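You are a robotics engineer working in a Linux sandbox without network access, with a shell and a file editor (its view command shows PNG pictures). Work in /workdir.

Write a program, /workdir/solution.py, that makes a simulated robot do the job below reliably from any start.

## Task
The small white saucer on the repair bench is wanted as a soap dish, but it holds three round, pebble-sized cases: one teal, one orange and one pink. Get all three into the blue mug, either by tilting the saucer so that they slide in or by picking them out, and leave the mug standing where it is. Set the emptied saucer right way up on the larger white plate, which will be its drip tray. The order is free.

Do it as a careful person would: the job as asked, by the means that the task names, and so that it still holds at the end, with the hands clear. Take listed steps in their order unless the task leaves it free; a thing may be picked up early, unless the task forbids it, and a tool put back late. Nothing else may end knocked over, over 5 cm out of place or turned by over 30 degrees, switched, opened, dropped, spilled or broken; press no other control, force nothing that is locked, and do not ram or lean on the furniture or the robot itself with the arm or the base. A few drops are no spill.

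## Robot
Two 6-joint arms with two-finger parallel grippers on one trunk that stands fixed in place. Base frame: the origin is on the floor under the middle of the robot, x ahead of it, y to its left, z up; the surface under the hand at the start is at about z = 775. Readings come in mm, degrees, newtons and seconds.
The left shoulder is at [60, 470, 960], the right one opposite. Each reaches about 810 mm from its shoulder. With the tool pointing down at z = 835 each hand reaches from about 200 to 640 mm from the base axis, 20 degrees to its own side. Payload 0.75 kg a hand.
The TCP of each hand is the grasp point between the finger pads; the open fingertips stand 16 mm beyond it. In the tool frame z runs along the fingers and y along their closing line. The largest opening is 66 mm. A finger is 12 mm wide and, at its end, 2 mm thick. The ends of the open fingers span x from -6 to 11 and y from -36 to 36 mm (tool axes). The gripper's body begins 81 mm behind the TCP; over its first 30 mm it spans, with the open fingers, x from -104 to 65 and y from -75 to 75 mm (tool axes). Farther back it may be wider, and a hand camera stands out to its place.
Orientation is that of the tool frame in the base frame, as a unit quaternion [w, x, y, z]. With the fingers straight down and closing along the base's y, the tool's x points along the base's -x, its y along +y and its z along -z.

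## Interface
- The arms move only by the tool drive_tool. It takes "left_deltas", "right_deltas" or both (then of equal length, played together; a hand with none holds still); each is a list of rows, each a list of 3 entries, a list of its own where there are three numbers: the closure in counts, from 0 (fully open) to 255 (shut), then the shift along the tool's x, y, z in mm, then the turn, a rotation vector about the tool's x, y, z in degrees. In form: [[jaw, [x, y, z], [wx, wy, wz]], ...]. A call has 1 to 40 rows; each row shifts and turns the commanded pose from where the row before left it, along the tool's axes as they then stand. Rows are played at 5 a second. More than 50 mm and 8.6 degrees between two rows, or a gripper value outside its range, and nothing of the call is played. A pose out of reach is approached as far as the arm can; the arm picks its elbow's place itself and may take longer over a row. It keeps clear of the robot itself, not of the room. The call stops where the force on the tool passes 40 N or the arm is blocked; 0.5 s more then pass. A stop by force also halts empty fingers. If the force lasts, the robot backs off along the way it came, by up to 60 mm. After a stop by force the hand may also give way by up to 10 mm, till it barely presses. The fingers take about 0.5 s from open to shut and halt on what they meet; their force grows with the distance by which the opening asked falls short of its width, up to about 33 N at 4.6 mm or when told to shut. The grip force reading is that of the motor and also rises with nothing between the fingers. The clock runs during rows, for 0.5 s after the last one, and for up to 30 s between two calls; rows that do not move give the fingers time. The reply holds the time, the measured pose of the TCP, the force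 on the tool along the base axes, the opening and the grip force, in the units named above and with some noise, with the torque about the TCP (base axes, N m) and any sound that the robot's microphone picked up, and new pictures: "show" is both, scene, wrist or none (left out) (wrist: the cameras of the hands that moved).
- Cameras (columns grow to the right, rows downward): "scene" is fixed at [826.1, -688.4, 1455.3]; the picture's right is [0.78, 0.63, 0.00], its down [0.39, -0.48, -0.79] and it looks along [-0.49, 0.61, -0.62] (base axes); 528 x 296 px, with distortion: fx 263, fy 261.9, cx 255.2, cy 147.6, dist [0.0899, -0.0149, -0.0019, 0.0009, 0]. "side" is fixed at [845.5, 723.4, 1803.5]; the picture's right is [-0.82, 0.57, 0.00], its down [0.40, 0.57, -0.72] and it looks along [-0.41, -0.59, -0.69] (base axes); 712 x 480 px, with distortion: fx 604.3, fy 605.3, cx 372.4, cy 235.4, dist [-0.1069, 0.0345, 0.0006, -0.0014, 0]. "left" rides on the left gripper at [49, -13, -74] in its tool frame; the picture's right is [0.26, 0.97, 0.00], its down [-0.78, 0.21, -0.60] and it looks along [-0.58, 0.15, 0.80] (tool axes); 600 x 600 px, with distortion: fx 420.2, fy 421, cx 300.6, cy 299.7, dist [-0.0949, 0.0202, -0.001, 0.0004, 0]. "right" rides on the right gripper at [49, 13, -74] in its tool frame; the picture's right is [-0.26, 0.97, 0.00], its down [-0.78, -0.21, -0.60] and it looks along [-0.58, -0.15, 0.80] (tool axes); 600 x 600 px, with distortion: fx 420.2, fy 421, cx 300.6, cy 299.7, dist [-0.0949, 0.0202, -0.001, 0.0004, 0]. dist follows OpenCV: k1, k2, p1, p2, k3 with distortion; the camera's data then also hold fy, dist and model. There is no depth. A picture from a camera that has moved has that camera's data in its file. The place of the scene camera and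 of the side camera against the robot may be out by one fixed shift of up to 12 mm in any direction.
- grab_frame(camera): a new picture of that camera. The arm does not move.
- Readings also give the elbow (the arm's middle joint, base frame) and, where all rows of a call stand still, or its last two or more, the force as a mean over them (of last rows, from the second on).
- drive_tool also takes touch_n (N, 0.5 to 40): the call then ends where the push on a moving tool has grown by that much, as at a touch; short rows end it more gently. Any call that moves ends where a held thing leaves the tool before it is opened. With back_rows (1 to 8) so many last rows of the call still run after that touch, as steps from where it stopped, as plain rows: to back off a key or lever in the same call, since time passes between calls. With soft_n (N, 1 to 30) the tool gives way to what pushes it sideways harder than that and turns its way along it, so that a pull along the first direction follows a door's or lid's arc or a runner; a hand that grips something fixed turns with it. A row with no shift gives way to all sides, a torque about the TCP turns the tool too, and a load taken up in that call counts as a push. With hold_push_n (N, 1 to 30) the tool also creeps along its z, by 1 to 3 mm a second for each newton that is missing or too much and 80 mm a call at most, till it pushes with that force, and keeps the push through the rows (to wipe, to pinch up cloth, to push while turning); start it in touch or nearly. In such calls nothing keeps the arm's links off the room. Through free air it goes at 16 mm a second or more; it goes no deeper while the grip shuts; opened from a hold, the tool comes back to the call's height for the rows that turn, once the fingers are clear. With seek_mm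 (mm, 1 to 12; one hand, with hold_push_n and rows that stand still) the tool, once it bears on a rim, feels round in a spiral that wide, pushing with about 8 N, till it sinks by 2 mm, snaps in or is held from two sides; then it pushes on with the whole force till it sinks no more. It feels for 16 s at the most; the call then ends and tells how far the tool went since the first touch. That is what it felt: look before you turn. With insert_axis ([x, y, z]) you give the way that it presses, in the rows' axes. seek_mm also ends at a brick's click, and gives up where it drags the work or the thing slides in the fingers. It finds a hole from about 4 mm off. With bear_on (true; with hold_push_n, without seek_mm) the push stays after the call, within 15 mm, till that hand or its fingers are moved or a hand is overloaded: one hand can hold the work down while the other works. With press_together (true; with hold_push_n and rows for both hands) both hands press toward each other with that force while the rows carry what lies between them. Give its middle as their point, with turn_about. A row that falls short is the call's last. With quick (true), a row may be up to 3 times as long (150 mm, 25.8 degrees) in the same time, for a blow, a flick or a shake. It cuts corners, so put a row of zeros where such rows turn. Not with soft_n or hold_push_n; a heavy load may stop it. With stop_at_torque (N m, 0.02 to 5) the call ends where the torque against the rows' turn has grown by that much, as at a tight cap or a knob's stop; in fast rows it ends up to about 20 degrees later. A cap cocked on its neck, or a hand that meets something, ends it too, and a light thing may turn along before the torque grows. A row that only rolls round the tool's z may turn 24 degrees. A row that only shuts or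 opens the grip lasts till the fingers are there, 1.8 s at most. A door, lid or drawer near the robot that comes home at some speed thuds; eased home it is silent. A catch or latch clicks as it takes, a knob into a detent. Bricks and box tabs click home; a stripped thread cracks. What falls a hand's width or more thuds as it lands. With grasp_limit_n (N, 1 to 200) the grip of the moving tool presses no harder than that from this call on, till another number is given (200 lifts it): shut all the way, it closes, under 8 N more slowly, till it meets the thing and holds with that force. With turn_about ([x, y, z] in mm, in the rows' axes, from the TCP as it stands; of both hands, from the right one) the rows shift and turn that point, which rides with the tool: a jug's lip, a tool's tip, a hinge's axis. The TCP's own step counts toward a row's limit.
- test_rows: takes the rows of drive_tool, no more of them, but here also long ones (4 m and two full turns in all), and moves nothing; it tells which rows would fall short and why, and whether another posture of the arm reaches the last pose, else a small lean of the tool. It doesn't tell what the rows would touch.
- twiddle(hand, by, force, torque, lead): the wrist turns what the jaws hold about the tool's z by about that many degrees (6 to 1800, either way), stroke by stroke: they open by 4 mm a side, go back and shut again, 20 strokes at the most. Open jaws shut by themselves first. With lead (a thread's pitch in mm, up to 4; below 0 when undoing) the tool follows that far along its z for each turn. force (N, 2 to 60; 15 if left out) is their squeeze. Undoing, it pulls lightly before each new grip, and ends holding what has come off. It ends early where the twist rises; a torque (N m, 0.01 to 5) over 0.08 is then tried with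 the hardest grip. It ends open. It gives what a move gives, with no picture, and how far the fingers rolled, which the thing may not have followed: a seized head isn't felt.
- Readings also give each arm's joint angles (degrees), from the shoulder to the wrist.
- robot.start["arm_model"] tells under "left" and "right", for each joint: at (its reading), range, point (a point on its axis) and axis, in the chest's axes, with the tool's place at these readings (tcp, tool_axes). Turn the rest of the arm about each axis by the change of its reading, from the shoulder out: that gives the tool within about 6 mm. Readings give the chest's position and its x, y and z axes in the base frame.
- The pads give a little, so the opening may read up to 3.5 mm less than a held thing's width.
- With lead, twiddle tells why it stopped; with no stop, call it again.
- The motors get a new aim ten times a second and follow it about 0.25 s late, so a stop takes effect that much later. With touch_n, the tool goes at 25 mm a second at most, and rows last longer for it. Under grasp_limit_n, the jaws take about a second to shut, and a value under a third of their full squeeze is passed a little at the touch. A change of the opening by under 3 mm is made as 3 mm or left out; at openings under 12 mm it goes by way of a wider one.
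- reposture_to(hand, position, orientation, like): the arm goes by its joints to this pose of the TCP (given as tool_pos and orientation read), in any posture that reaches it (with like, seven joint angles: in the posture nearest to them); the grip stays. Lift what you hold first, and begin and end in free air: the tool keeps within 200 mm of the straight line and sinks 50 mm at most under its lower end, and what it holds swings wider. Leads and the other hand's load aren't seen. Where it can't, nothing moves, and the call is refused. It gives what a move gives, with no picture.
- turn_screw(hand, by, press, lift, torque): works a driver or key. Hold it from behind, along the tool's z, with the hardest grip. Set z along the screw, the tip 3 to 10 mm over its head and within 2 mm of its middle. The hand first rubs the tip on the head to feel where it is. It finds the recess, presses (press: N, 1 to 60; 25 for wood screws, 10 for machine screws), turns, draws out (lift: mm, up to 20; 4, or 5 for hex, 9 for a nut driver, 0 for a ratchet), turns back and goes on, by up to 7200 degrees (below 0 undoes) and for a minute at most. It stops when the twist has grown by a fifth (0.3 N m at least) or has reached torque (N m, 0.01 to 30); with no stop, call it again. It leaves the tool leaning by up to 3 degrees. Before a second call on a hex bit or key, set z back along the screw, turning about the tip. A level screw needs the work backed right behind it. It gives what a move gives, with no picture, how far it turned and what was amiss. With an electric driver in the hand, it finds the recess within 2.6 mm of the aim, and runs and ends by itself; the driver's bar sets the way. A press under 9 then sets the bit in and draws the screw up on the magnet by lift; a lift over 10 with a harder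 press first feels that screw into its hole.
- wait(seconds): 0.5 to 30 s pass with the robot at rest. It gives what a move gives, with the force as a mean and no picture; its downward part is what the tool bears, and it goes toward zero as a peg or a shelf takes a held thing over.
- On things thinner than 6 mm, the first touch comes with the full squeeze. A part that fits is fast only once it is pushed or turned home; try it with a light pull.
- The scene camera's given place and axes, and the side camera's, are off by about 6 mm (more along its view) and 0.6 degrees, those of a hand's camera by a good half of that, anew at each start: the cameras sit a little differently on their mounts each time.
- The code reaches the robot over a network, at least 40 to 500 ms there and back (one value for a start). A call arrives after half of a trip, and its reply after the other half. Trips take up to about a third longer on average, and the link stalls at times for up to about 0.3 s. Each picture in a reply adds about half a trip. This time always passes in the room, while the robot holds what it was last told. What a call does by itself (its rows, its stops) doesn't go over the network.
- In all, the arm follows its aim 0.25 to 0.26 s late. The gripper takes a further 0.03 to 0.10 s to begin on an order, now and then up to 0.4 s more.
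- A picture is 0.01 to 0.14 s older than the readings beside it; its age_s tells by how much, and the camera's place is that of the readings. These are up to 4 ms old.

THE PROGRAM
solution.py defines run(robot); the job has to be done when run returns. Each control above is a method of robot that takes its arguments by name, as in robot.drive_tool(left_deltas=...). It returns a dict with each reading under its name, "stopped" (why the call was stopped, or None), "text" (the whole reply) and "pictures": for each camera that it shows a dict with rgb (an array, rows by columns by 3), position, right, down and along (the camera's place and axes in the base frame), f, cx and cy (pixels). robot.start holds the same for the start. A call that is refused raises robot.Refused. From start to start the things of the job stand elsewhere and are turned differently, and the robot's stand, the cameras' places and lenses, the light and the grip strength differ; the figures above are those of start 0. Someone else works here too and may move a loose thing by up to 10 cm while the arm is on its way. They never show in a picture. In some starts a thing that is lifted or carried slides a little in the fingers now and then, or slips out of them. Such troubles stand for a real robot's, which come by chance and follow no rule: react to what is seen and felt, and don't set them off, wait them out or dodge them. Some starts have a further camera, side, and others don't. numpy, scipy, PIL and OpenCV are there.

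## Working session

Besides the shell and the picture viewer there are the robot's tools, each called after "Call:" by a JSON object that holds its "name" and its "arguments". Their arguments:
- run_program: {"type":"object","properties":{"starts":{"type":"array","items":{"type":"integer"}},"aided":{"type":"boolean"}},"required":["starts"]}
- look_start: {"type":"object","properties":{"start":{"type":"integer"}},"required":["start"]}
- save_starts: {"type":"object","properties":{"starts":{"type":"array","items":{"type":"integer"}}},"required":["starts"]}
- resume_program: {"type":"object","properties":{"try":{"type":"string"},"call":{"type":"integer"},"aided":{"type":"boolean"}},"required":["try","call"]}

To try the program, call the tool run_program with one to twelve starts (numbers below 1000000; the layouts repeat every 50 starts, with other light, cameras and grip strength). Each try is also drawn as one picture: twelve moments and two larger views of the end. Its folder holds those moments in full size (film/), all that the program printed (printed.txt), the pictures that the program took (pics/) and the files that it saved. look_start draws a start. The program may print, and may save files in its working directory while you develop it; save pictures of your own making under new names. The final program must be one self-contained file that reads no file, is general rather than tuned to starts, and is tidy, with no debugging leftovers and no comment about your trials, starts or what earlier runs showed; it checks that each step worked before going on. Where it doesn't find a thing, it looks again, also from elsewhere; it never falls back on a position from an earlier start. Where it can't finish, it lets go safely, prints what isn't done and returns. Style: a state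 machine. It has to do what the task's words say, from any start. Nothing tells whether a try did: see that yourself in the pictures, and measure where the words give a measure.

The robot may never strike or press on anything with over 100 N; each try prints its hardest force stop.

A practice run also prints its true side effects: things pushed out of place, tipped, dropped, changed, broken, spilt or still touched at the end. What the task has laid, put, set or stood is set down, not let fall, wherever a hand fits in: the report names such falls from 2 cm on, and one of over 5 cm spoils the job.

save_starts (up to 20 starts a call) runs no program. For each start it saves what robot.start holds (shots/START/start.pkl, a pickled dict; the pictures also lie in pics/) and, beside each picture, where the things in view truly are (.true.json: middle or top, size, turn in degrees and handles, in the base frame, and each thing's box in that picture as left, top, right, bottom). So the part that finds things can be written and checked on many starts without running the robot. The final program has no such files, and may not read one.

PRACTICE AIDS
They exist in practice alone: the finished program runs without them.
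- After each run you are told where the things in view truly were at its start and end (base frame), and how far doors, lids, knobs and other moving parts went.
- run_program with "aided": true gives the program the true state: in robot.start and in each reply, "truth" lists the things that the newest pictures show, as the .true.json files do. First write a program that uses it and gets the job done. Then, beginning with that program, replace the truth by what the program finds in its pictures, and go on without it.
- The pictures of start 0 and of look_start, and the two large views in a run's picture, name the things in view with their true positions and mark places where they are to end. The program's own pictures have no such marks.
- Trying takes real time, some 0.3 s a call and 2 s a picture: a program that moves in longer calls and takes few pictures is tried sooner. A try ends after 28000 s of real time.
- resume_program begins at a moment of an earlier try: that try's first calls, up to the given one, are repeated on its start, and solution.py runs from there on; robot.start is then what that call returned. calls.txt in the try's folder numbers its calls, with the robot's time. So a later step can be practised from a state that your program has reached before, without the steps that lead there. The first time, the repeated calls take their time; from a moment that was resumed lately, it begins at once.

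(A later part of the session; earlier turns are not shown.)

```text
   [257] t=738.4 l n=2 p [509.3 323.7 979.3] q [18 31 60  0 98  3] F [-21   8  -6] w 66.0 0.0  PIC
      orange NOT FOUND 0.0s
   [258] t=741.4 l n=8 p [376.5 315.1 977.3] q [26 15 89  1 97  3] F [19 -8  2] w 66.0 0.1  
   [259] t=742.8 l n=2 p [376.3 315.1 977.3] q [26 15 89  1 97  3] F [16 -7  2] w 66.0 0.0  PIC
      orange NOT FOUND 0.0s
   [260] t=745.7 l n=8 p [ 306.1  403.7 1077.8] q [ 15 -19 106   0  93   0] F [12 -4  6] w 66.0 0.0  
   [261] t=748.9 r n=11 p [ 512.  -324.3  983.4] q [18 32 59  1 99  2] F [-22  -8  -7] w 65.5 0.1  
   [262] t=750.7 r n=2 p [ 512.2 -324.1  983.6] q [18 32 59  1 99  2] F [-19  -7  -6] w 65.5 0.1  PIC
      plate [ 466.8 -286.8  798.3] tilt [ 1.8 -0.2] m 1.00 s 0.53 sd [1.4 1.6 1.4 2.5 2.2] 0.0s
      -> [ 466.8 -288.1  798.1] skew [-3.   0.9] mount [ 48.9  12.2 -71.8]
      orange NOT FOUND 0.0s
   [263] t=753.7 r n=8 p [ 378.8 -315.4  980.7] q [25 14 89  1 98  3] F [16  7  0] w 65.5 0.1  
   [264] t=755.1 r n=2 p [ 378.4 -315.5  980.7] q [25 14 89  1 98  3] F [16  6  0] w 65.5 0.1  PIC
      plate [ 465.9 -282.5  799.5] tilt [0.3 1. ] m 1.00 s 0.77 sd [0.5 0.5 1.4 0.6 0.5] 0.0s
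      -> [ 468.6 -283.4  800.7] skew [-3.5  0.2] mount [ 48.9  12.2 -71.8]
      orange NOT FOUND 0.0s
STATE withdraw in mug ['pink', 'teal']
   [265] t=758.2 r n=8 p [ 302.1 -406.3 1080.1] q [ 14 -20 107   1  94  -1] F [12  3  7] w 65.5 0.1  
STATE report in mug ['pink', 'teal']
Not done: the orange case was not seen in the mug.

start 72: the program ran to its end; ended at 282 s after 92 calls; force stops 0; side effects: none; picture: runs/015_start72/film.png
truly, at the start (base frame, mm): earplug case middle [480.0, -91.0, 836.0], turned -90.0 degrees; mug middle [371.0, 122.0, 822.0], turned 105.0 degrees; earplug case middle [500.0, -58.0, 836.0], turned -90.0 degrees; earplug case middle [460.0, -58.0, 836.0], turned -90.0 degrees; saucer middle [480.0, -70.0, 830.0], turned -90.0 degrees; side plate middle [437.0, -315.0, 785.0], turned -46.0 degrees; duct tape middle [480.0, -70.0, 799.0], turned -90.0 degrees; valve middle [680.0, -280.0, 820.0], turned -90.0 degrees; valve middle [680.0, -350.0, 820.0], turned -90.0 degrees; nine volt battery middle [662.0, -140.0, 787.0], turned -90.0 degrees; valve tray middle [680.0, -350.0, 783.0], turned -90.0 degrees; nine volt battery middle [662.0, -70.0, 787.0], turned -90.0 degrees; valve middle [680.0, -420.0, 820.0], turned -90.0 degrees; fume extractor switch middle [690.0, -511.0, 908.0], turned to -0.0 degrees (shut 0.0, open 36.0)
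truly, at the end (base frame, mm): earplug case middle [361.0, 100.0, 819.0], turned -75.0 degrees; mug middle [371.0, 122.0, 822.0], turned 105.0 degrees; earplug case middle [391.0, 109.0, 812.0], turned -82.0 degrees; earplug case middle [377.0, 102.0, 792.0], turned -110.0 degrees; saucer middle [431.0, -317.0, 791.0], turned -109.0 degrees; side plate middle [437.0, -315.0, 785.0], turned -46.0 degrees; fume extractor switch middle [690.0, -511.0, 908.0], turned to -0.0 degrees (shut 0.0, open 36.0)
truly, parts that move: fume extractor switch turns from 0 (shut) to 36 (open) degrees: -0 at the start, -0 to -0 on the way, -0 at the end
] t=184.8 r n=24 p [ 394.2 -361.2  885.2] q [ -5   4 148 106  46 -57] F [4 1 6] w 1.9 33.2  
   [79] t=189.9 r n=2 p [ 392.8 -361.1  884.4] q [ -5   5 148 106  46 -57] F [0 1 4] w 1.9 32.9  PIC
      held True [ 3.9 27.2 71.6] [  1.2  53.9 -19.3] at [ 439.4 -302.2  869. ] tilt [-10.2   7.7]
   [80] t=220.5 l n=2 p [ 206.1  -41.  1061. ] q [75 31 45 -2 94  9] F [ 0 -2  2] w 65.9 0.1  PIC
      plate [ 436.7 -318.2  800.9] tilt [-0.  -0.1] m 1.00 s 0.68 sd [1.4 1.7 1.6 0.5 0.6] 0.1s
      -> [ 436.6 -318.1  800.7] skew [-1.1 -1.4] mount [ 43.4  -8.6 -66.2]
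   [81] t=222.5 r n=4 p [ 393.4 -361.8  857.4] q [ -5  11 148 112  48 -66] F [4 0 6] w 1.9 33.1  
   [82] t=223.6 r n=2 p [ 393.1 -361.8  857.2] q [ -5  11 148 112  48 -66] F [2 0 6] w 1.9 32.7  PIC
      held True [ 4.7 27.2 70.1] [  1.3  54.  -19. ] at [ 438.3 -303.3  842.8] tilt [-10.3   7.8]
   [83] t=226.4 r n=8 p [ 391.6 -362.8  830.8] q [ -6  18 148 117  51 -74] F [2 1 6] w 1.9 32.8  
      left over [ 0.6 -0.3 -0.2]
   [84] t=227.6 l n=2 p [ 206.1  -40.9 1061. ] q [75 31 45 -2 94  9] F [ 0 -2  1] w 65.9 0.0  PIC
      plate [ 436.3 -318.   800.8] tilt [-0.1 -0.1] m 0.96 s 0.75 sd [1.3 1.6 1.6 0.6 0.4] 0.0s
      -> [ 436.1 -317.8  800.3] skew [-1.1 -1.3] mount [ 43.4  -8.6 -66.2]
   [85] t=229.9 r n=5 p [ 392.  -362.3  831. ] q [ -6  18 148 117  52 -74] F [-2  2  5] w 13.8 0.1  
   [86] t=231.9 r n=6 p [ 388.9 -362.3  813.4] q [ -6  23 148 119  54 -78] F [-9  1  8] w 13.8 0.2  
   [87] t=234.4 r n=8 p [ 373.2 -384.5  819.9] q [-12  20 150 112  55 -78] F [ 10   0 -12] w 13.8 0.0  
   [88] t=236.7 r n=5 p [ 361.1 -398.6  872.1] q [-17   6 153  98  53 -62] F [ 11  -2 -10] w 13.8 0.0  
STATE check_saucer in mug ['orange', 'pink', 'teal']
   [89] t=241.8 l n=21 p [ 304.   406.7 1078.1] q [ 14 -20 107   1  93  -1] F [12 -4  6] w 65.9 0.1  
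   [90] t=275.8 r n=17 p [ 419.2 -295.4  972.2] q [ 25  23  77   1 100   2] F [-18  -8  -6] w 65.6 0.1  
   [91] t=277.6 r n=2 p [ 419.5 -295.2  972.4] q [ 25  23  77   1 100   2] F [-15  -8  -4] w 65.6 0.1  PIC
      plate [ 437.6 -325.3  801.8] tilt [-2.9  2.2] m 1.00 s 0.85 sd [0.4 0.5 1.1 0.8 0.7] 0.2s
      -> [ 443.5 -317.3  801.3] skew [ 0.9 -3. ] mount [ 50.7  13.9 -75.2]
      saucer [ 437.9 -317.7  807.5] tilt [ 1.  -0.3] m 0.79 s 1.00 sd [0.4 0.3 1.7 2.3 2.2] 1.7s
STATE withdraw in mug ['orange', 'pink', 'teal']
   [92] t=282.3 r n=9 p [ 305.4 -404.3 1079.8] q [ 15 -20 107   0  93   0] F [12  4  8] w 65.6 0.1  
STATE report in mug ['orange', 'pink', 'teal']

start 77: the program ran to its end; ended at 375 s after 132 calls; force stops 0; side effects: none; picture: runs/015_start77/film.png
truly, at the start (base frame, mm): earplug case middle [530.0, 9.0, 836.0], turned -90.0 degrees; mug middle [562.0, 182.0, 822.0], turned -151.0 degrees; earplug case middle [550.0, 42.0, 836.0], turned -90.0 degrees; earplug case middle [510.0, 42.0, 836.0], turned -90.0 degrees; saucer middle [530.0, 30.0, 830.0], turned -90.0 degrees; side plate middle [493.0, -201.0, 785.0], turned 18.0 degrees; duct tape middle [530.0, 30.0, 799.0], turned -90.0 degrees
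truly, at the end (base frame, mm): earplug case middle [569.0, 199.0, 832.0], turned -19.0 degrees; mug middle [562.0, 182.0, 822.0], turned -151.0 degrees; earplug case middle [569.0, 188.0, 812.0], turned -82.0 degrees; saucer middle [481.0, -202.0, 791.0], turned -99.0 degrees; side plate middle [493.0, -201.0, 785.0], turned 18.0 degrees
truly, parts that move: fume extractor switch turns from 0 (shut) to 36 (open) degrees: -0 at the start, -0 to -0 on the way, -0 at the end; extractor fan rotor turns from 0 (shut) to 360 (open) degrees: 0 at the start, 0 to 0 on the way, 0 at the end
ue [ 0.3 27.1 69.5] [  1.8  54.  -19.1] at [ 478.2 -172.   875.1] tilt [-9.4  3.6]
   [118] t=343.2 l n=2 p [ 263.6   17.7 1035. ] q [67 21 66 -2 83  9] F [-1  3 -1] w 66.0 0.1  PIC
      plate [ 482.9 -215.3  799.7] tilt [ 0.1 -0.1] m 1.00 s 0.67 sd [1.3 1.4 1.5 0.5 0.6] 0.0s
      -> [ 482.7 -215.4  799.7] skew [-3.  2.] mount [ 46.3 -10.6 -69.5]
   [119] t=345.0 r n=4 p [ 441.7 -236.2  858.7] q [ 16  21 131 117  43 -61] F [2 2 5] w 1.5 28.6  
   [120] t=346.2 r n=2 p [ 441.5 -236.3  858.4] q [ 16  21 131 117  43 -61] F [2 1 4] w 1.5 28.2  PIC
      held True [ 0.8 27.1 70.4] [  2.   53.9 -19.3] at [ 478.1 -171.2  847.6] tilt [-9.2  3.2]
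   [121] t=348.8 r n=8 p [ 439.7 -238.4  829.8] q [ 16  26 131 122  46 -67] F [-2  0  6] w 1.5 28.3  
   [122] t=350.0 r n=2 p [ 440.3 -238.9  829.8] q [ 15  26 131 121  46 -67] F [-11  -1   5] w 1.5 28.0  
   [123] t=351.1 r n=2 p [ 442.4 -238.9  829.7] q [ 15  26 130 121  46 -67] F [-11  -1   5] w 1.5 28.1  
      left over [-0.4 -0.1  1.9]
   [124] t=352.3 l n=2 p [ 263.5   17.6 1034.5] q [67 21 66 -2 83  9] F [-1  3  1] w 66.0 0.1  PIC
      plate [ 483.2 -216.4  800. ] tilt [-0.3 -0.4] m 0.93 s 0.79 sd [1.3 1.4 1.5 0.5 0.4] 0.0s
      -> [ 482.4 -215.9  798.7] skew [-3.1  2.2] mount [ 46.3 -10.6 -69.5]
   [125] t=354.4 r n=5 p [ 443.4 -239.9  830. ] q [ 15  26 130 121  46 -67] F [-6  0  6] w 13.6 0.4  
   [126] t=356.4 r n=4 p [ 442.8 -240.3  819.1] q [ 15  28 130 122  47 -69] F [-8 -3  9] w 13.6 0.5  
   [127] t=358.8 r n=8 p [ 428.3 -266.1  820. ] q [ 11  26 134 118  49 -69] F [ 10   4 -12] w 13.6 0.0  
   [128] t=360.5 r n=5 p [ 418.5 -282.3  872.7] q [  8  15 137 108  47 -58] F [ 10   2 -10] w 13.6 0.1  
STATE check_saucer in mug ['orange', 'pink', 'teal']
   [129] t=364.9 l n=18 p [ 306.7  403.5 1075.8] q [ 15 -19 107   0  93   0] F [11 -5  4] w 66.0 0.0  
   [130] t=368.9 r n=16 p [ 432.8 -191.1  974.3] q [36 29 65  1 95  2] F [-17 -14  -5] w 66.0 0.1  
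   [131] t=370.0 r n=2 p [ 433.  -191.   974.3] q [36 29 65  1 95  2] F [-16 -13  -6] w 66.0 0.1  PIC
      plate [ 491.2 -217.7  798.9] tilt [-5.5  1.3] m 1.00 s 0.89 sd [0.3 0.3 1.1 0.5 0.5] 0.2s
      -> [ 495.1 -201.5  798.5] skew [ 3.7 -4. ] mount [ 47.6  17.  -76.1]
      saucer [ 484.4 -202.8  804.8] tilt [1.7 1.2] m 0.80 s 1.00 sd [0.6 0.2 1.8 1.8 1.5] 1.8s
STATE withdraw in mug ['orange', 'pink', 'teal']
   [132] t=375.4 r n=12 p [ 302.  -405.3 1077.8] q [ 14 -20 107   1  93  -1] F [12  5  4] w 66.0 0.1  
STATE report in mug ['orange', 'pink', 'teal']

start 78: the program ran to its end; ended at 387 s after 129 calls; force stops 0; side effects: none; picture: runs/015_start78/film.png
truly, at the start (base frame, mm): earplug case middle [530.0, -91.0, 836.0], turned -90.0 degrees; mug middle [408.0, 124.0, 822.0], turned -176.0 degrees; earplug case middle [550.0, -58.0, 836.0], turned -90.0 degrees; earplug case middle [510.0, -58.0, 836.0], turned -90.0 degrees; saucer middle [530.0, -70.0, 830.0], turned -90.0 degrees; side plate middle [464.0, -287.0, 785.0], turned -124.0 degrees; duct tape middle [530.0, -70.0, 799.0], turned -90.0 degrees
truly, at the end (base frame, mm): mug middle [408.0, 124.0, 822.0], turned -176.0 degrees; earplug case middle [411.0, 120.0, 812.0], turned -170.0 degrees; saucer middle [461.0, -292.0, 791.0], turned -108.0 degrees; side plate middle [464.0, -287.0, 785.0], turned -124.0 degrees
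truly, parts that move: fume extractor switch turns from 0 (shut) to 36 (open) degrees: -0 at the start, -0 to -0 on the way, -0 at the end
e [ 4.8 27.5 75. ] [ -2.4  53.8 -19.6] at [ 486.9 -295.8  857.2] tilt [-6.5 11.1]
   [115] t=349.5 l n=2 p [ 239.8  -29.9 1046.4] q [71 31 48 -2 92  9] F [-1  4  0] w 65.6 0.0  PIC
      plate [ 458.6 -292.3  799.6] tilt [0.  0.2] m 1.00 s 0.66 sd [1.4 1.6 1.6 0.5 0.6] 0.0s
      -> [ 459.  -292.2  799.8] skew [-0.7 -1.3] mount [ 47.7  -9.6 -75.1]
   [116] t=351.4 r n=3 p [ 433.5 -359.3  860.9] q [ -4  15 140 110  47 -58] F [3 1 5] w 2.0 30.2  
   [117] t=352.8 r n=2 p [ 433.2 -359.3  860.6] q [ -4  15 140 110  47 -58] F [3 2 6] w 2.0 29.7  PIC
      held False [ 4.8 27.5 75. ] [ -2.4  53.8 -19.6] at [ 483.1 -299.1  843.7] tilt [-6.5 11.2]
   [118] t=355.8 r n=8 p [ 430.6 -363.7  833.4] q [ -5  21 140 114  50 -65] F [2 1 5] w 2.0 30.4  
   [119] t=357.3 r n=2 p [ 430.4 -363.2  832.2] q [ -5  21 140 114  50 -65] F [-8  0  6] w 2.0 29.9  
   [120] t=358.6 r n=2 p [ 430.7 -363.1  832.3] q [ -5  21 140 114  50 -65] F [-9  0  4] w 2.0 30.1  
      left over [1.3 0.1 1.8]
   [121] t=360.5 l n=2 p [ 239.9  -29.6 1045.6] q [71 31 48 -2 92  9] F [-1  3  0] w 65.6 0.0  PIC
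      plate [ 458.9 -292.3  799.7] tilt [-0.3 -0. ] m 1.00 s 0.82 sd [1.3 1.5 1.6 0.4 0.4] 0.0s
      -> [ 458.8 -291.6  798.9] skew [-0.6 -1.2] mount [ 47.7  -9.6 -75.1]
   [122] t=362.9 r n=5 p [ 431.9 -363.   832.5] q [ -5  21 140 114  50 -65] F [-7  0  6] w 14.0 0.3  
   [123] t=365.1 r n=6 p [ 431.  -362.9  813.1] q [ -5  26 140 117  52 -70] F [-8  0  7] w 14.0 0.1  
   [124] t=367.6 r n=8 p [ 413.8 -385.5  817.9] q [-11  24 142 111  53 -69] F [ 10   0 -13] w 14.0 0.0  
   [125] t=369.6 r n=5 p [ 400.3 -400.4  869.3] q [-15  11 145  99  52 -56] F [ 11  -2 -11] w 14.0 0.1  
STATE check_saucer in mug ['orange', 'pink', 'teal']
   [126] t=374.5 l n=20 p [ 305.3  403.3 1079.4] q [ 15 -20 107   0  93   0] F [11 -4  5] w 65.6 0.1  
   [127] t=378.9 r n=17 p [ 455.1 -289.8  983.3] q [ 24  30  64   2 105   2] F [-20  -8  -6] w 66.0 0.1  
   [128] t=380.7 r n=2 p [ 455.3 -289.7  983.4] q [ 24  30  64   2 106   2] F [-17  -8  -5] w 66.0 0.0  PIC
      plate [ 462.8 -286.1  799.1] tilt [ 2.2 -1.4] m 1.00 s 0.89 sd [1.1 1.  1.1 1.5 1.6] 0.2s
      -> [ 459.7 -291.4  798.9] skew [-3.2  0.9] mount [ 43.    8.2 -66.2]
      saucer [ 458.4 -293.8  805.5] tilt [0.3 0.1] m 0.77 s 1.00 sd [0.3 0.3 1.7 2.8 2.7] 2.4s
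STATE withdraw in mug ['orange', 'pink', 'teal']
   [129] t=387.1 r n=10 p [ 301.3 -405.  1076.2] q [ 14 -21 108   1  93  -1] F [12  4  6] w 66.0 0.1  
STATE report in mug ['orange', 'pink', 'teal']

start 51: the program did not end by itself; ended at 139 s after 70 calls; force stops 0; side effects: none; picture: runs/015_start51/film.png
truly, at the start (base frame, mm): earplug case middle [530.0, -41.0, 836.0], turned -90.0 degrees; mug middle [458.0, 224.0, 822.0], turned 26.0 degrees; earplug case middle [550.0, -8.0, 836.0], turned -90.0 degrees; earplug case middle [510.0, -8.0, 836.0], turned -90.0 degrees; saucer middle [530.0, -20.0, 830.0], turned -90.0 degrees; side plate middle [447.0, -278.0, 785.0], turned 156.0 degrees; duct tape middle [530.0, -20.0, 799.0], turned -90.0 degrees
truly, at the end (base frame, mm): mug middle [458.0, 224.0, 822.0], turned 26.0 degrees; earplug case middle [427.0, 217.0, 812.0], turned 152.0 degrees; saucer middle [529.0, -20.0, 830.0], turned -90.0 degrees; side plate middle [447.0, -278.0, 785.0], turned 156.0 degrees; duct tape middle [530.0, -20.0, 799.0], turned -90.0 degrees; nine volt battery middle [712.0, -90.0, 787.0], turned -90.0 degrees; valve middle [730.0, -230.0, 820.0], turned -90.0 degrees; nine volt battery middle [712.0, -20.0, 787.0], turned -90.0 degrees; valve middle [730.0, -300.0, 820.0], turned -90.0 degrees; valve tray middle [730.0, -300.0, 783.0], turned -90.0 degrees; battery tray middle [750.0, -20.0, 781.0], turned -90.0 degrees; aa cell middle [787.0, -110.0, 786.0], turned -90.0 degrees; valve middle [730.0, -370.0, 820.0], turned -90.0 degrees; nine volt battery middle [712.0, 50.0, 787.0], turned -90.0 degrees; aa cell middle [787.0, -65.0, 786.0], turned -90.0 degrees; aa cell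 middle [787.0, -20.0, 786.0], turned -90.0 degrees
truly, parts that move: fume extractor switch turns from 0 (shut) to 36 (open) degrees: -0 at the start, -0 to -0 on the way, -0 at the end
  220.4 876.8] skew [ 1.7 -2.2] mount [ 45.4  -9.4 -69.5]
   [55] t=107.0 l n=9 p [444.8 217.7 884.2] q [33 26 88  1 66 -1] F [ 4 -3  6] w 33.9 33.0  
      left over [-1.2  1.   0.7]
   [56] t=108.0 l n=2 p [444.6 217.9 883.9] q [33 26 88  1 66 -1] F [ 3 -3  6] w 33.9 32.8  PIC
      mug [441.1 219.8 874.7] tilt [ 0.  -1.1] m 0.95 s 0.68 sd [0.1 0.1 0.4 0.5 0.4] 0.1s
      -> [440.9 219.8 874.8] skew [ 1.2 -1.3] mount [ 45.4  -9.4 -69.5]
   [57] t=110.5 l n=5 p [444.3 218.6 883.3] q [33 26 88  1 66 -1] F [ 7 -4  2] w 41.0 0.2  
   [58] t=112.0 l n=5 p [441.7 220.5 952.2] q [33 22 80  1 80 -1] F [ -3   1 -10] w 41.0 0.1  
   [59] t=114.1 l n=2 p [441.3 219.9 952.5] q [33 22 80  1 80 -1] F [ 3 -2  1] w 65.9 0.0  PIC
      mug [440.9 220.4 877.9] tilt [0.5 0.1] m 1.00 s 1.00 sd [0.2 0.2 0.9 0.8 0.8] 0.0s
      -> [441.  220.1 877.9] skew [ 1.  -1.5] mount [ 45.4  -9.4 -69.5]
STATE inspect in mug ['orange', 'pink', 'teal']
   [60] t=116.7 l n=9 p [407.3  60.9 943.8] q [50 31 67 -1 72  4] F [-13  16  -3] w 65.9 0.0  
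   [61] t=117.7 l n=2 p [407.4  60.6 944. ] q [50 31 67 -1 72  4] F [-12  16  -2] w 65.9 0.1  PIC
      saucer [530.2 -12.6 841.9] tilt [1.2 0.4] m 0.99 s 0.89 sd [0.9 0.7 1.1 0.3 0.3] 0.0s
      -> [530.8 -14.5 844.2] skew [ 0.5 -2.5] mount [ 45.4  -9.4 -69.5]
STATE take_saucer in mug ['orange', 'pink', 'teal']
   [62] t=121.9 l n=17 p [ 304.1  407.5 1076.5] q [ 14 -20 108   1  93  -2] F [12 -5  6] w 65.9 0.0  
   [63] t=125.7 r n=15 p [ 351.6 -398.8  867.3] q [-19   6 153  96  54 -66] F [2 1 8] w 32.0 0.1  
   [64] t=130.3 l n=20 p [ 237.9  -30.5 1042.4] q [71 30 52 -2 89  8] F [ -7  26 -13] w 65.9 0.1  
   [65] t=131.3 r n=2 p [ 350.9 -398.4  866.5] q [-19   6 154  96  54 -66] F [1 1 6] w 32.0 0.0  PIC
      plate [ 463.5 -291.5  808.4] tilt [ 1.  -0.9] m 1.00 s 0.67 sd [1.  0.5 0.7 0.2 0.3] 0.1s
      -> [ 462.6 -292.5  804.7] skew [-1.2  0.6] mount [ 49.   16.6 -68.7]
   [66] t=132.5 l n=2 p [ 237.9  -30.8 1042.8] q [71 30 51 -2 89  8] F [-6 22 -9] w 65.9 0.0  PIC
      plate [ 448.9 -269.4  803.6] tilt [-0.7 -0.1] m 1.00 s 1.00 sd [1.2 1.4 1.5 0.3 0.3] 0.0s
      -> [ 448.5 -266.8  800.7] skew [ 0.6 -1.7] mount [ 45.4  -9.4 -69.5]
      plate [ 451.7 -280.2  804.7] tilt [ 0.1 -0.7] m 1.00 s 1.00 sd [1.  0.6 2.  1.1 1.1] 0.1s
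      plate [ 444.2 -263.9  804.5] tilt [0.1 0.1] m 0.79 s 1.00 sd [1.4 2.5 2.  1.  0.8] 0.5s
   [69] t=137.5 r n=16 p [ 502.9 -170.8  895.8] q [ 17  31 101  85  52 -33] F [-3 -2  5] w 32.0 0.0  
   [70] t=138.6 r n=2 p

start 53: the program ran to its end; ended at 323 s after 102 calls; force stops 0; side effects: none; picture: runs/015_start53/film.png
truly, at the start (base frame, mm): earplug case middle [480.0, 9.0, 836.0], turned -90.0 degrees; mug middle [450.0, 275.0, 822.0], turned 166.0 degrees; earplug case middle [500.0, 42.0, 836.0], turned -90.0 degrees; earplug case middle [460.0, 42.0, 836.0], turned -90.0 degrees; saucer middle [480.0, 30.0, 830.0], turned -90.0 degrees; side plate middle [483.0, -170.0, 785.0], turned -170.0 degrees; duct tape middle [480.0, 30.0, 799.0], turned -90.0 degrees; valve middle [680.0, -180.0, 820.0], turned -90.0 degrees; nine volt battery middle [662.0, -40.0, 787.0], turned -90.0 degrees; valve middle [680.0, -250.0, 820.0], turned -90.0 degrees
truly, at the end (base frame, mm): mug middle [450.0, 275.0, 822.0], turned 166.0 degrees; earplug case middle [461.0, 277.0, 832.0], turned -70.0 degrees; saucer middle [481.0, -176.0, 791.0], turned -119.0 degrees; side plate middle [483.0, -170.0, 785.0], turned -169.0 degrees; fume extractor switch middle [690.0, -411.0, 908.0], turned to -0.0 degrees (shut 0.0, open 36.0)
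truly, parts that move: fume extractor switch turns from 0 (shut) to 36 (open) degrees: -0 at the start, -0 to -0 on the way, -0 at the end
l']
   [88] t=253.5 r n=20 p [ 466.1 -259.3  890. ] q [ 11  17 126 103  43 -41] F [2 2 4] w 1.1 32.6  
   [89] t=255.3 r n=2 p [ 465.8 -259.4  889.4] q [ 11  17 126 103  43 -41] F [1 1 5] w 1.1 32.5  PIC
      held True [ 7.6 24.4 75.2] [ -3.3  54.3 -18. ] at [ 501.2 -190.7  871.2] tilt [-8.8 10.4]
   [90] t=257.2 l n=2 p [ 260.    44.2 1027. ] q [66 15 76 -2 78  9] F [0 2 0] w 65.9 0.0  PIC
      plate [ 489.5 -162.4  795.5] tilt [-0. -0.] m 1.00 s 0.69 sd [1.4 1.3 1.5 0.5 0.6] 0.0s
      -> [ 489.4 -162.4  795.4] skew [-2.8 -3.7] mount [ 51.  -16.  -76.4]
   [91] t=289.0 r n=4 p [ 465.7 -261.6  860.8] q [ 10  22 126 107  44 -47] F [-5  0  6] w 1.1 33.7  
   [92] t=290.8 r n=2 p [ 465.9 -261.6  860.8] q [ 10  22 126 107  44 -47] F [-5  0  6] w 1.1 33.2  PIC
      held True [ 6.5 22.9 74.1] [ -3.2  54.1 -18.6] at [ 501.1 -194.8  841.7] tilt [-8.1 10.5]
   [93] t=293.7 r n=7 p [ 466.5 -261.7  838.4] q [ 10  26 126 111  45 -52] F [-9 -2  6] w 1.1 32.7  
      left over [ 0.5  1.4 -0.2]
   [94] t=295.1 l n=2 p [ 260.3   44.2 1026.2] q [66 15 76 -2 78  9] F [-1  1  0] w 65.9 0.0  PIC
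      plate [ 489.1 -162.3  795.4] tilt [-0. -0.] m 1.00 s 0.80 sd [1.4 1.3 1.5 0.4 0.3] 0.0s
      -> [ 489.  -162.3  795.3] skew [-2.8 -3.6] mount [ 51.  -16.  -76.4]
   [95] t=297.7 r n=5 p [ 467.4 -261.   838.7] q [ 10  26 126 111  45 -52] F [-8 -3  5] w 14.4 0.7  
   [96] t=300.1 r n=7 p [ 466.6 -261.2  817.9] q [ 10  30 125 114  47 -56] F [-9 -3  7] w 14.4 0.4  
   [97] t=302.7 r n=8 p [ 451.3 -285.2  818.1] q [  6  28 129 110  49 -56] F [ 10   3 -12] w 14.0 0.2  
   [98] t=304.7 r n=5 p [ 442.5 -302.   870.9] q [  3  17 132 100  49 -46] F [ 11   1 -11] w 14.0 0.0  
STATE check_saucer in mug ['orange', 'pink', 'teal']
   [99] t=309.5 l n=17 p [ 302.2  405.6 1079.3] q [ 14 -20 107   0  94  -1] F [ 9 -4  2] w 65.9 0.1  
   [100] t=313.8 r n=16 p [ 447.7 -198.6  972.6] q [35 31 62  1 96  3] F [-18 -13  -7] w 65.9 0.1  
   [101] t=315.2 r n=2 p [ 447.8 -198.4  972.6] q [35 31 62  1 96  3] F [-17 -12  -4] w 65.9 0.0  PIC
      plate [ 489.1 -168.4  801.4] tilt [ 0.2 -1.1] m 1.00 s 0.87 sd [0.3 0.3 1.1 0.5 0.6] 0.2s
      -> [ 486.1 -169.   800.6] skew [-2.6 -0.9] mount [ 46.    7.7 -70.9]
      saucer [ 484.2 -174.4  806.5] tilt [ 1.9 -0.9] m 0.77 s 1.00 sd [0.5 0.3 1.7 2.1 1.7] 1.9s
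STATE withdraw in mug ['orange', 'pink', 'teal']
   [102] t=322.4 r n=12 p [ 303.  -403.6 1078.7] q [ 15 -20 107   1  93   0] F [12  5  5] w 65.9 0.1  
STATE report in mug ['orange', 'pink', 'teal']

start 57: the program did not end by itself; ended at 271 s after 108 calls; force stops 0; side effects: saucer is still touched; picture: runs/015_start57/film.png
truly, at the start (base frame, mm): earplug case middle [530.0, -41.0, 836.0], turned -90.0 degrees; mug middle [451.0, 258.0, 822.0], turned 42.0 degrees; earplug case middle [550.0, -8.0, 836.0], turned -90.0 degrees; earplug case middle [510.0, -8.0, 836.0], turned -90.0 degrees; saucer middle [530.0, -20.0, 830.0], turned -90.0 degrees; side plate middle [450.0, -281.0, 785.0], turned 107.0 degrees; duct tape middle [530.0, -20.0, 799.0], turned -90.0 degrees
truly, at the end (base frame, mm): earplug case middle [438.0, 231.0, 810.0], turned -164.0 degrees; mug middle [451.0, 258.0, 822.0], turned 42.0 degrees; earplug case middle [431.0, 260.0, 820.0], turned -175.0 degrees; saucer middle [445.0, -283.0, 863.0], turned -108.0 degrees; side plate middle [450.0, -281.0, 785.0], turned 107.0 degrees; valve middle [730.0, -370.0, 820.0], turned -90.0 degrees; valve middle [730.0, -300.0, 820.0], turned -90.0 degrees; valve tray middle [730.0, -300.0, 783.0], turned -90.0 degrees; valve middle [730.0, -230.0, 820.0], turned -90.0 degrees; duct tape middle [531.0, -20.0, 799.0], turned -90.0 degrees; fume extractor switch middle [740.0, -461.0, 908.0], turned to -0.0 degrees (shut 0.0, open 36.0); fume extractor middle [750.0, -464.0, 835.0], turned -20.0 degrees; nine volt battery middle [712.0, -90.0, 787.0], turned -90.0 degrees; circuit board middle [730.0, -615.0, 789.0], turned -90.0 degrees
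truly, parts that move: fuse tester button slides from 0 (shut) to 3 (open) mm: -0 at the start, -0 to -0 on the way, -0 at the end; fume extractor switch turns from 0 (shut) to 36 (open) degrees: -0 at the start, -0 to -0 on the way, -0 at the end
30 53 -2 88  8] F [-7 23 -9] w 66.0 0.0  
   [94] t=207.5 r n=2 p [ 347.2 -398.3  870.5] q [-18   4 154  93  53 -62] F [ 0 -1  6] w 32.1 0.0  PIC
      plate [ 441.7 -286.4  788.3] tilt [0.2 3. ] m 1.00 s 0.62 sd [1.1 0.5 1.  0.2 0.3] 0.0s
      -> [ 445.7 -286.7  792.7] skew [ 0.6 -1.8] mount [ 48.8  10.7 -71.2]
   [95] t=209.1 l n=2 p [ 237.   -28.9 1032.7] q [71 30 53 -2 88  8] F [-6 18 -8] w 66.0 0.1  PIC
      plate [ 447.5 -286.8  795.2] tilt [0.1 0.2] m 1.00 s 1.00 sd [1.2 1.5 1.6 0.3 0.3] 0.1s
      -> [ 448.2 -287.2  796.3] skew [-2.7 -1.2] mount [ 43.  -12.3 -71.1]
      plate [ 454.8 -291.6  793.3] tilt [-0.3 -0.2] m 1.00 s 1.00 sd [0.9 0.7 2.  1.  1. ] 0.0s
      plate [ 443.6 -299.8  792.9] tilt [0.1 0.5] m 0.89 s 1.00 sd [1.2 2.3 2.  1.2 1.2] 0.0s
   [98] t=249.1 r n=16 p [ 472.  -175.3  898. ] q [ 20  23 116 102  42 -43] F [0 2 7] w 32.1 0.0  
   [99] t=250.2 r n=2 p [ 471.7 -175.3  897.8] q [ 20  23 116 102  42 -43] F [0 1 6] w 32.1 0.0  PIC
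      saucer [530.5 -21.8 838.1] tilt [0.3 0.2] m 1.00 s 0.75 sd [1.5 1.5 1.1 0.3 0.3] 0.0s
      -> [530.7 -22.1 837.5] skew [ 0.2 -1.5] mount [ 48.8  10.7 -71.2]
   [100] t=252.4 r n=6 p [ 491.4 -124.1  866.7] q [ 26  32 106 104  39 -41] F [-13  -7   5] w 32.1 0.2  
   [101] t=253.5 r n=2 p [ 491.6 -123.9  866.8] q [ 26  32 106 104  39 -41] F [-12  -6   6] w 32.1 0.1  PIC
      saucer [529.1 -21.9 837.5] tilt [0.1 0.2] m 1.00 s 0.67 sd [1.  0.8 0.6 0.2 0.3] 0.1s
      -> [529.2 -22.  837.5] skew [ 0.  -1.6] mount [ 48.8  10.7 -71.2]
   [102] t=256.3 r n=9 p [507.2 -89.8 836.2] q [ 29  40  97 106  36 -41] F [-12  -9   6] w 32.1 0.0  
      left over [-1.1 -0.6  0.3]
   [103] t=258.2 r n=5 p [508.3 -89.2 837.3] q [ 29  40  97 107  36 -41] F [-6 -5  5] w 2.4 20.1  
   [104] t=260.9 r n=7 p [503.4 -91.3 876.7] q [ 29  34  97  94  35 -25] F [  3   1 -12] w 2.1 19.8  
   [105] t=262.0 r n=2 p [504.  -91.3 877.2] q [ 29  34  97  94  35 -25] F [  3   3 -11] w 2.1 20.0  PIC
      held True [ 2.5 26.3 71.7] [ -1.6  53.7 -19.8] at [528.3 -20.  864.8] tilt [-7.4  6.7]
STATE set_saucer in mug ['orange', 'pink', 'teal']
   [106] t=268.4 r n=26 p [ 403.8 -340.9  888.8] q [  1   3 143  98  39 -45] F [ 1 -3  5] w 2.4 19.9  
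   [107] t=269.6 r n=2 p [ 403.5 -340.8  888.5] q [  1   3 143  99  39 -45] F [ 2 -2  4] w 2.4 19.8  PIC
      held True [ 4.2 26.9 69.8] [ -1.6  54.2 -18.6] at [ 446.3 -282.3  869.7] tilt [-11.9  11.8]
   [108] t=271.1 l n=2 p [ 236.4  -30.4 1029. ] q [71 30 53 -2 88  8] F [1 2 0] w 66.0 0.1  PIC

start 62: the program did not end by itself; ended at 148 s after 72 calls; force stops 0; side effects: none; picture: runs/015_start62/film.png
truly, at the start (base frame, mm): earplug case middle [530.0, -41.0, 836.0], turned -90.0 degrees; mug middle [464.0, 209.0, 822.0], turned 73.0 degrees; earplug case middle [550.0, -8.0, 836.0], turned -90.0 degrees; earplug case middle [510.0, -8.0, 836.0], turned -90.0 degrees; saucer middle [530.0, -20.0, 830.0], turned -90.0 degrees; side plate middle [486.0, -258.0, 785.0], turned 156.0 degrees; duct tape middle [530.0, -20.0, 799.0], turned -90.0 degrees; valve middle [730.0, -230.0, 820.0], turned -90.0 degrees; valve middle [730.0, -300.0, 820.0], turned -90.0 degrees
truly, at the end (base frame, mm): earplug case middle [449.0, 181.0, 812.0], turned -47.0 degrees; mug middle [464.0, 209.0, 822.0], turned 73.0 degrees; saucer middle [529.0, -20.0, 830.0], turned -90.0 degrees; side plate middle [486.0, -258.0, 785.0], turned 156.0 degrees; duct tape middle [530.0, -20.0, 799.0], turned -90.0 degrees; valve middle [730.0, -230.0, 820.0], turned -90.0 degrees; nine volt battery middle [712.0, -90.0, 787.0], turned -90.0 degrees; valve middle [730.0, -300.0, 820.0], turned -90.0 degrees; nine volt battery middle [712.0, -20.0, 787.0], turned -90.0 degrees; valve tray middle [730.0, -300.0, 783.0], turned -90.0 degrees; valve middle [730.0, -370.0, 820.0], turned -90.0 degrees; battery tray middle [750.0, -20.0, 781.0], turned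 -90.0 degrees; aa cell middle [787.0, -110.0, 786.0], turned -90.0 degrees; nine volt battery middle [712.0, 50.0, 787.0], turned -90.0 degrees; aa cell middle [787.0, -65.0, 786.0], turned -90.0 degrees; aa cell middle [787.0, -20.0, 786.0], turned -90.0 degrees
truly, parts that move: fume extractor switch turns from 0 (shut) to 36 (open) degrees: -0 at the start, -0 to -0 on the way, -0 at the end
=3 p [461.6 191.7 885.8] q [34 31 79  0 70  0] F [ 4 -3  6] w 34.0 26.8  
      left over [-0.5  1.   0.4]
   [58] t=116.0 l n=2 p [461.4 191.9 885.4] q [34 31 79  0 70  0] F [ 3 -3  6] w 34.0 27.1  PIC
      mug [458.3 194.1 875.8] tilt [0.3 0.2] m 0.97 s 0.70 sd [0.2 0.1 0.5 0.6 0.5] 0.1s
      -> [458.4 194.1 875.7] skew [-1.1 -2.8] mount [ 52.4  -9.9 -81.4]
   [59] t=118.1 l n=5 p [461.4 192.3 884.5] q [34 31 79  0 70  0] F [ 1 -3  5] w 41.0 0.0  
   [60] t=119.8 l n=5 p [458.3 194.7 952.2] q [34 28 70  0 84  0] F [-2  1 -9] w 41.0 0.2  
   [61] t=121.0 l n=2 p [458.2 194.6 952.9] q [34 28 70  0 84  0] F [ 4 -2 -5] w 66.0 0.0  PIC
      mug [459.3 193.3 879.1] tilt [1.4 0.2] m 1.00 s 1.00 sd [0.3 0.2 1.1 0.8 0.7] 0.1s
      -> [459.4 192.2 879.1] skew [-1.7 -3.2] mount [ 52.4  -9.9 -81.4]
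STATE inspect in mug ['orange', 'pink', 'teal']
   [62] t=125.9 l n=8 p [386.   72.6 942.1] q [51 27 74 -1 70  5] F [ 15 -18   2] w 66.0 0.1  
   [63] t=126.9 l n=2 p [385.9  72.7 942.1] q [51 27 74 -1 70  5] F [ 15 -17   2] w 66.0 0.0  PIC
      saucer [527.3 -25.2 845.6] tilt [-0.7  0.2] m 1.00 s 0.99 sd [1.2 0.9 1.1 0.3 0.3] 0.0s
      -> [527.6 -24.2 845. ] skew [-1.  -2.6] mount [ 52.4  -9.9 -81.4]
STATE take_saucer in mug ['orange', 'pink', 'teal']
   [64] t=131.0 l n=16 p [ 305.1  405.  1078.8] q [ 14 -20 107   1  93  -1] F [12 -4  7] w 66.0 0.0  
   [65] t=134.9 r n=15 p [ 386.2 -381.2  868.8] q [-10   6 147  97  46 -57] F [4 0 5] w 32.0 0.0  
   [66] t=139.5 l n=20 p [ 264.5  -33.9 1024.4] q [68 33 49 -2 88  8] F [-10  26 -12] w 66.0 0.0  
   [67] t=140.5 r n=2 p [ 385.1 -381.1  867.8] q [-10   6 147  97  46 -57] F [2 0 5] w 32.0 0.1  PIC
      plate [ 485.9 -264.4  796.7] tilt [-1.4 -0.4] m 1.00 s 0.62 sd [1.3 0.6 1.  0.2 0.3] 0.0s
      -> [ 485.4 -262.7  798.9] skew [1.3 0.6] mount [ 50.7  14.1 -76.2]
   [68] t=141.7 l n=2 p [ 264.5  -34.3 1024.8] q [68 33 49 -2 88  8] F [-8 22 -8] w 66.0 0.0  PIC
      plate [ 483.9 -267.   801. ] tilt [-0.7 -0.3] m 1.00 s 1.00 sd [1.3 1.4 1.5 0.3 0.3] 0.0s
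      -> [ 482.7 -264.5  797.2] skew [-1.  -1.7] mount [ 52.4  -9.9 -81.4]
      plate [ 482.8 -274.5  799.1] tilt [-0.4  0.5] m 0.87 s 1.00 sd [1.1 2.2 2.  0.8 0.8] 0.5s
      plate [ 505.3 -259.8  798.9] tilt [ 0.6 -0.7] m 1.00 s 1.00 sd [0.9 0.9 2.  1.9 1.9] 0.0s
   [71] t=146.4 r n=14 p [ 473.2 -175.1  895.7] q [ 21  23 115 102  42 -43] F [-2 -1  5] w 32.0 0.0  
   [72] t=147.6 r n=2 p [ 473.1 -175.1  895.2] q [ 21  23 115 102  42 -43] F [-2 -1  4] w 32.0 0.0  PIC

start 71: the program ran to its end; ended at 325 s after 107 calls; force stops 0; side effects: none; picture: runs/015_start71/film.png
truly, at the start (base frame, mm): earplug case middle [480.0, -91.0, 836.0], turned -90.0 degrees; mug middle [481.0, 115.0, 822.0], turned 111.0 degrees; earplug case middle [500.0, -58.0, 836.0], turned -90.0 degrees; earplug case middle [460.0, -58.0, 836.0], turned -90.0 degrees; saucer middle [480.0, -70.0, 830.0], turned -90.0 degrees; side plate middle [456.0, -328.0, 785.0], turned 128.0 degrees; duct tape middle [480.0, -70.0, 799.0], turned -90.0 degrees; valve middle [680.0, -280.0, 820.0], turned -90.0 degrees; valve middle [680.0, -350.0, 820.0], turned -90.0 degrees; valve middle [680.0, -420.0, 820.0], turned -90.0 degrees; valve tray middle [680.0, -350.0, 783.0], turned -90.0 degrees; fume extractor switch middle [690.0, -511.0, 908.0], turned to -0.0 degrees (shut 0.0, open 36.0); nine volt battery middle [662.0, -140.0, 787.0], turned -90.0 degrees; nine volt battery middle [662.0, -70.0, 787.0], turned -90.0 degrees; fume extractor middle [700.0, -514.0, 835.0], turned -20.0 degrees; extractor fan rotor middle [698.0, -518.0, 835.0], turned to 0.0 degrees (shut 0.0, open 360.0)
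truly, at the end (base frame, mm): mug middle [481.0, 115.0, 822.0], turned 111.0 degrees; earplug case middle [472.0, 101.0, 819.0], turned -100.0 degrees; saucer middle [453.0, -331.0, 791.0], turned -117.0 degrees; side plate middle [456.0, -328.0, 785.0], turned 128.0 degrees; cartridge fuse middle [596.0, 452.0, 780.0], turned -90.0 degrees; cartridge fuse middle [596.0, 502.0, 780.0], turned -90.0 degrees; fume extractor switch middle [690.0, -511.0, 908.0], turned to -0.0 degrees (shut 0.0, open 36.0)
truly, parts that move: fume extractor switch turns from 0 (shut) to 36 (open) degrees: -0 at the start, -0 to -0 on the way, -0 at the end; extractor fan rotor turns from 0 (shut) to 360 (open) degrees: 0 at the start, 0 to 0 on the way, 0 at the end
t=258.0 r n=25 p [ 413.1 -395.2  885.7] q [ -8   3 143  97  40 -44] F [4 1 7] w 1.5 33.0  
   [94] t=259.3 r n=2 p [ 412.9 -395.2  884.6] q [ -9   3 144  97  40 -44] F [3 0 5] w 1.5 32.7  PIC
      held False [ 6.2 26.6 68.9] [ -2.5  53.7 -19.8] at [ 461.3 -342.7  864.9] tilt [-9.3 13.5]
   [95] t=261.1 l n=2 p [ 206.2  -21.1 1092.2] q [74 29 43 -2 99 10] F [-1  0  0] w 66.1 0.1  PIC
      plate [ 469.6 -332.5  792.6] tilt [-0.2 -0.2] m 1.00 s 0.69 sd [1.5 1.8 1.8 0.6 0.6] 0.1s
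      -> [ 469.2 -332.   791.7] skew [-3.6 -2. ] mount [ 47.2 -17.  -78.1]
   [96] t=263.2 r n=4 p [ 414.  -394.4  858.6] q [ -8   9 144 105  40 -54] F [ 3 -1  5] w 1.5 33.4  
   [97] t=265.0 r n=2 p [ 413.5 -393.9  857.7] q [ -8   9 144 105  40 -54] F [ 1 -1  6] w 1.5 33.4  PIC
      held True [ 7.1 27.2 69. ] [ -2.5  53.9 -19.3] at [ 461.8 -340.7  838.3] tilt [-9.7 14.1]
   [98] t=267.9 r n=8 p [ 412.3 -397.3  829. ] q [ -9  16 144 111  43 -64] F [5 1 5] w 1.5 32.9  
      left over [ 0.6 -0.6  2.1]
   [99] t=299.0 l n=2 p [ 206.2  -21.2 1092.1] q [74 29 43 -2 99 10] F [ 1 -1  0] w 66.1 0.0  PIC
      plate [ 469.1 -331.5  792.5] tilt [-0.2 -0.3] m 0.99 s 0.80 sd [1.4 1.7 1.8 0.6 0.4] 0.1s
      -> [ 468.2 -331.   791.2] skew [-3.8 -1.9] mount [ 47.2 -17.  -78.1]
   [100] t=301.5 r n=5 p [ 409.2 -396.5  826.9] q [ -9  16 145 111  44 -64] F [-5  2  2] w 13.7 0.2  
   [101] t=303.8 r n=7 p [ 408.3 -396.6  808.4] q [ -9  21 145 115  45 -69] F [-10   1   9] w 13.7 0.2  
   [102] t=306.3 r n=8 p [ 390.8 -417.6  813.3] q [-15  19 147 108  47 -68] F [ 11  -1 -14] w 13.7 0.0  
   [103] t=308.2 r n=5 p [ 376.2 -431.   865. ] q [-20   4 149  93  46 -52] F [ 12  -3 -10] w 13.7 0.1  
STATE check_saucer in mug ['orange', 'pink', 'teal']
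   [104] t=313.2 l n=20 p [ 303.9  404.2 1076.6] q [ 15 -20 107   0  93   0] F [13 -5  6] w 66.1 0.1  
   [105] t=317.5 r n=17 p [ 440.3 -336.7  961.4] q [18 24 78  2 98  1] F [-15  -5  -4] w 65.7 0.0  
   [106] t=319.3 r n=2 p [ 440.6 -336.6  961.5] q [18 24 78  2 98  1] F [-14  -5  -3] w 65.7 0.1  PIC
      plate [ 466.3 -324.1  798.1] tilt [ 2.7 -1.3] m 1.00 s 0.84 sd [0.6 0.6 1.1 0.8 1. ] 0.2s
      -> [ 463.2 -331.   797.2] skew [-2.6  0.4] mount [ 49.7  15.8 -76.6]
      saucer [ 460.4 -331.2  803.6] tilt [ 0.7 -0.7] m 0.79 s 1.00 sd [0.4 0.2 1.7 2.6 2.3] 2.3s
STATE withdraw in mug ['orange', 'pink', 'teal']
   [107] t=324.9 r n=9 p [ 301.8 -404.6 1076.4] q [ 14 -20 108   1  93  -1] F [14  4  6] w 65.7 0.0  
STATE report in mug ['orange', 'pink', 'teal']

start 74: the program ran to its end; ended at 365 s after 116 calls; force stops 2, the hardest at 40 N; side effects: none; picture: runs/015_start74/film.png
truly, at the start (base frame, mm): earplug case middle [480.0, -91.0, 836.0], turned -90.0 degrees; mug middle [464.0, 203.0, 822.0], turned -125.0 degrees; earplug case middle [500.0, -58.0, 836.0], turned -90.0 degrees; earplug case middle [460.0, -58.0, 836.0], turned -90.0 degrees; saucer middle [480.0, -70.0, 830.0], turned -90.0 degrees; side plate middle [425.0, -318.0, 785.0], turned 65.0 degrees; duct tape middle [480.0, -70.0, 799.0], turned -90.0 degrees; valve middle [680.0, -280.0, 820.0], turned -90.0 degrees; nine volt battery middle [662.0, -140.0, 787.0], turned -90.0 degrees; valve middle [680.0, -350.0, 820.0], turned -90.0 degrees; nine volt battery middle [662.0, -70.0, 787.0], turned -90.0 degrees; valve tray middle [680.0, -350.0, 783.0], turned -90.0 degrees
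truly, at the end (base frame, mm): earplug case middle [472.0, 224.0, 832.0], turned -46.0 degrees; mug middle [464.0, 203.0, 822.0], turned -125.0 degrees; earplug case middle [469.0, 210.0, 812.0], turned -54.0 degrees; earplug case middle [480.0, 214.0, 792.0], turned -91.0 degrees; saucer middle [424.0, -317.0, 791.0], turned -109.0 degrees; side plate middle [425.0, -318.0, 785.0], turned 64.0 degrees; fume extractor switch middle [690.0, -511.0, 908.0], turned to -0.0 degrees (shut 0.0, open 36.0)
truly, parts that move: fume extractor switch turns from 0 (shut) to 36 (open) degrees: -0 at the start, -0 to -0 on the way, -0 at the end
  held False [ 1.6 26.7 69.8] [  1.   53.6 -20.1] at [ 432.4 -317.3  871. ] tilt [-7.6  6.3]
   [102] t=325.5 l n=2 p [ 215.5  -40.4 1057.2] q [74 32 43 -2 95  8] F [0 2 1] w 65.7 0.1  PIC
      plate [ 413.9 -323.2  803.6] tilt [-0.   0.2] m 1.00 s 0.68 sd [1.2 1.7 1.6 0.5 0.6] 0.0s
      -> [ 414.4 -323.1  803.8] skew [ 2.  -0.8] mount [ 41.8 -12.1 -71.6]
   [103] t=327.7 r n=4 p [ 383.5 -372.5  854.4] q [ -8  12 151 115  52 -73] F [5 1 6] w 1.9 32.9  
   [104] t=329.6 r n=2 p [ 383.  -372.5  854.1] q [ -8  12 151 115  52 -73] F [4 1 6] w 1.9 33.1  PIC
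      held True [ 1.2 26.3 67.6] [  1.   53.8 -19.7] at [ 430.9 -319.2  842.6] tilt [-7.6  6.9]
   [105] t=332.8 r n=8 p [ 379.5 -371.3  825. ] q [ -8  20 151 120  55 -81] F [-8  0  8] w 1.9 33.4  
   [106] t=334.4 r n=3 p [ 382.8 -371.4  825.7] q [ -8  20 151 120  55 -80] F [-10   2   7] w 1.9 32.5  
   [107] t=335.9 r n=2 p [ 384.4 -372.2  825.7] q [ -8  20 150 120  55 -80] F [-10   4   7] w 1.9 32.7  
      left over [-1.  -0.7  1.3]
   [108] t=337.3 l n=2 p [ 215.4  -40.7 1056.4] q [74 32 43 -2 95  8] F [0 3 0] w 65.7 0.1  PIC
      plate [ 413.8 -322.4  803.5] tilt [-0.2  0. ] m 0.95 s 0.77 sd [1.2 1.6 1.6 0.6 0.4] 0.0s
      -> [ 413.9 -322.   803.1] skew [ 2.  -0.7] mount [ 41.8 -12.1 -71.6]
   [109] t=340.7 r n=5 p [ 384.8 -372.7  825.6] q [ -8  20 150 119  55 -80] F [0 1 0] w 14.0 0.4  
   [110] t=342.8 r n=5 p [ 384.9 -374.4  813.2] q [ -8  23 150 121  56 -83] F [-8  2 11] w 14.0 0.5  
   [111] t=345.4 r n=8 p [ 367.3 -395.9  817.9] q [-16  22 152 113  57 -82] F [ 10  -1 -16] w 13.9 0.0  
   [112] t=347.8 r n=5 p [ 354.7 -410.9  871.1] q [-21   6 154  99  55 -66] F [ 12  -4 -12] w 13.9 0.0  
STATE check_saucer in mug ['orange', 'pink', 'teal']
   [113] t=353.2 l n=21 p [ 305.8  403.8 1078.4] q [ 15 -20 106   0  93   0] F [11 -4  5] w 65.7 0.1  
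   [114] t=357.6 r n=17 p [ 407.2 -308.1  972.2] q [24 19 83  2 97  2] F [-18  -9  -5] w 66.0 0.0  
   [115] t=359.0 r n=2 p [ 407.4 -307.9  972.5] q [24 19 83  2 97  2] F [-15  -7  -5] w 66.0 0.1  PIC
      plate [ 417.8 -316.5  799.2] tilt [2.3 0.8] m 1.00 s 0.83 sd [0.7 0.8 1.1 1.1 1. ] 0.1s
      -> [ 419.8 -322.4  799.7] skew [-2.   0.9] mount [ 48.   10.5 -76. ]
      saucer [ 420.4 -318.7  806.1] tilt [0.3 0.8] m 0.75 s 1.00 sd [0.3 0.3 1.7 2.5 2.5] 2.4s
STATE withdraw in mug ['orange', 'pink', 'teal']
   [116] t=364.9 r n=9 p [ 303.6 -404.8 1078.4] q [ 14 -20 107   1  93  -1] F [14  5  6] w 66.0 0.1  
STATE report in mug ['orange', 'pink', 'teal']
```

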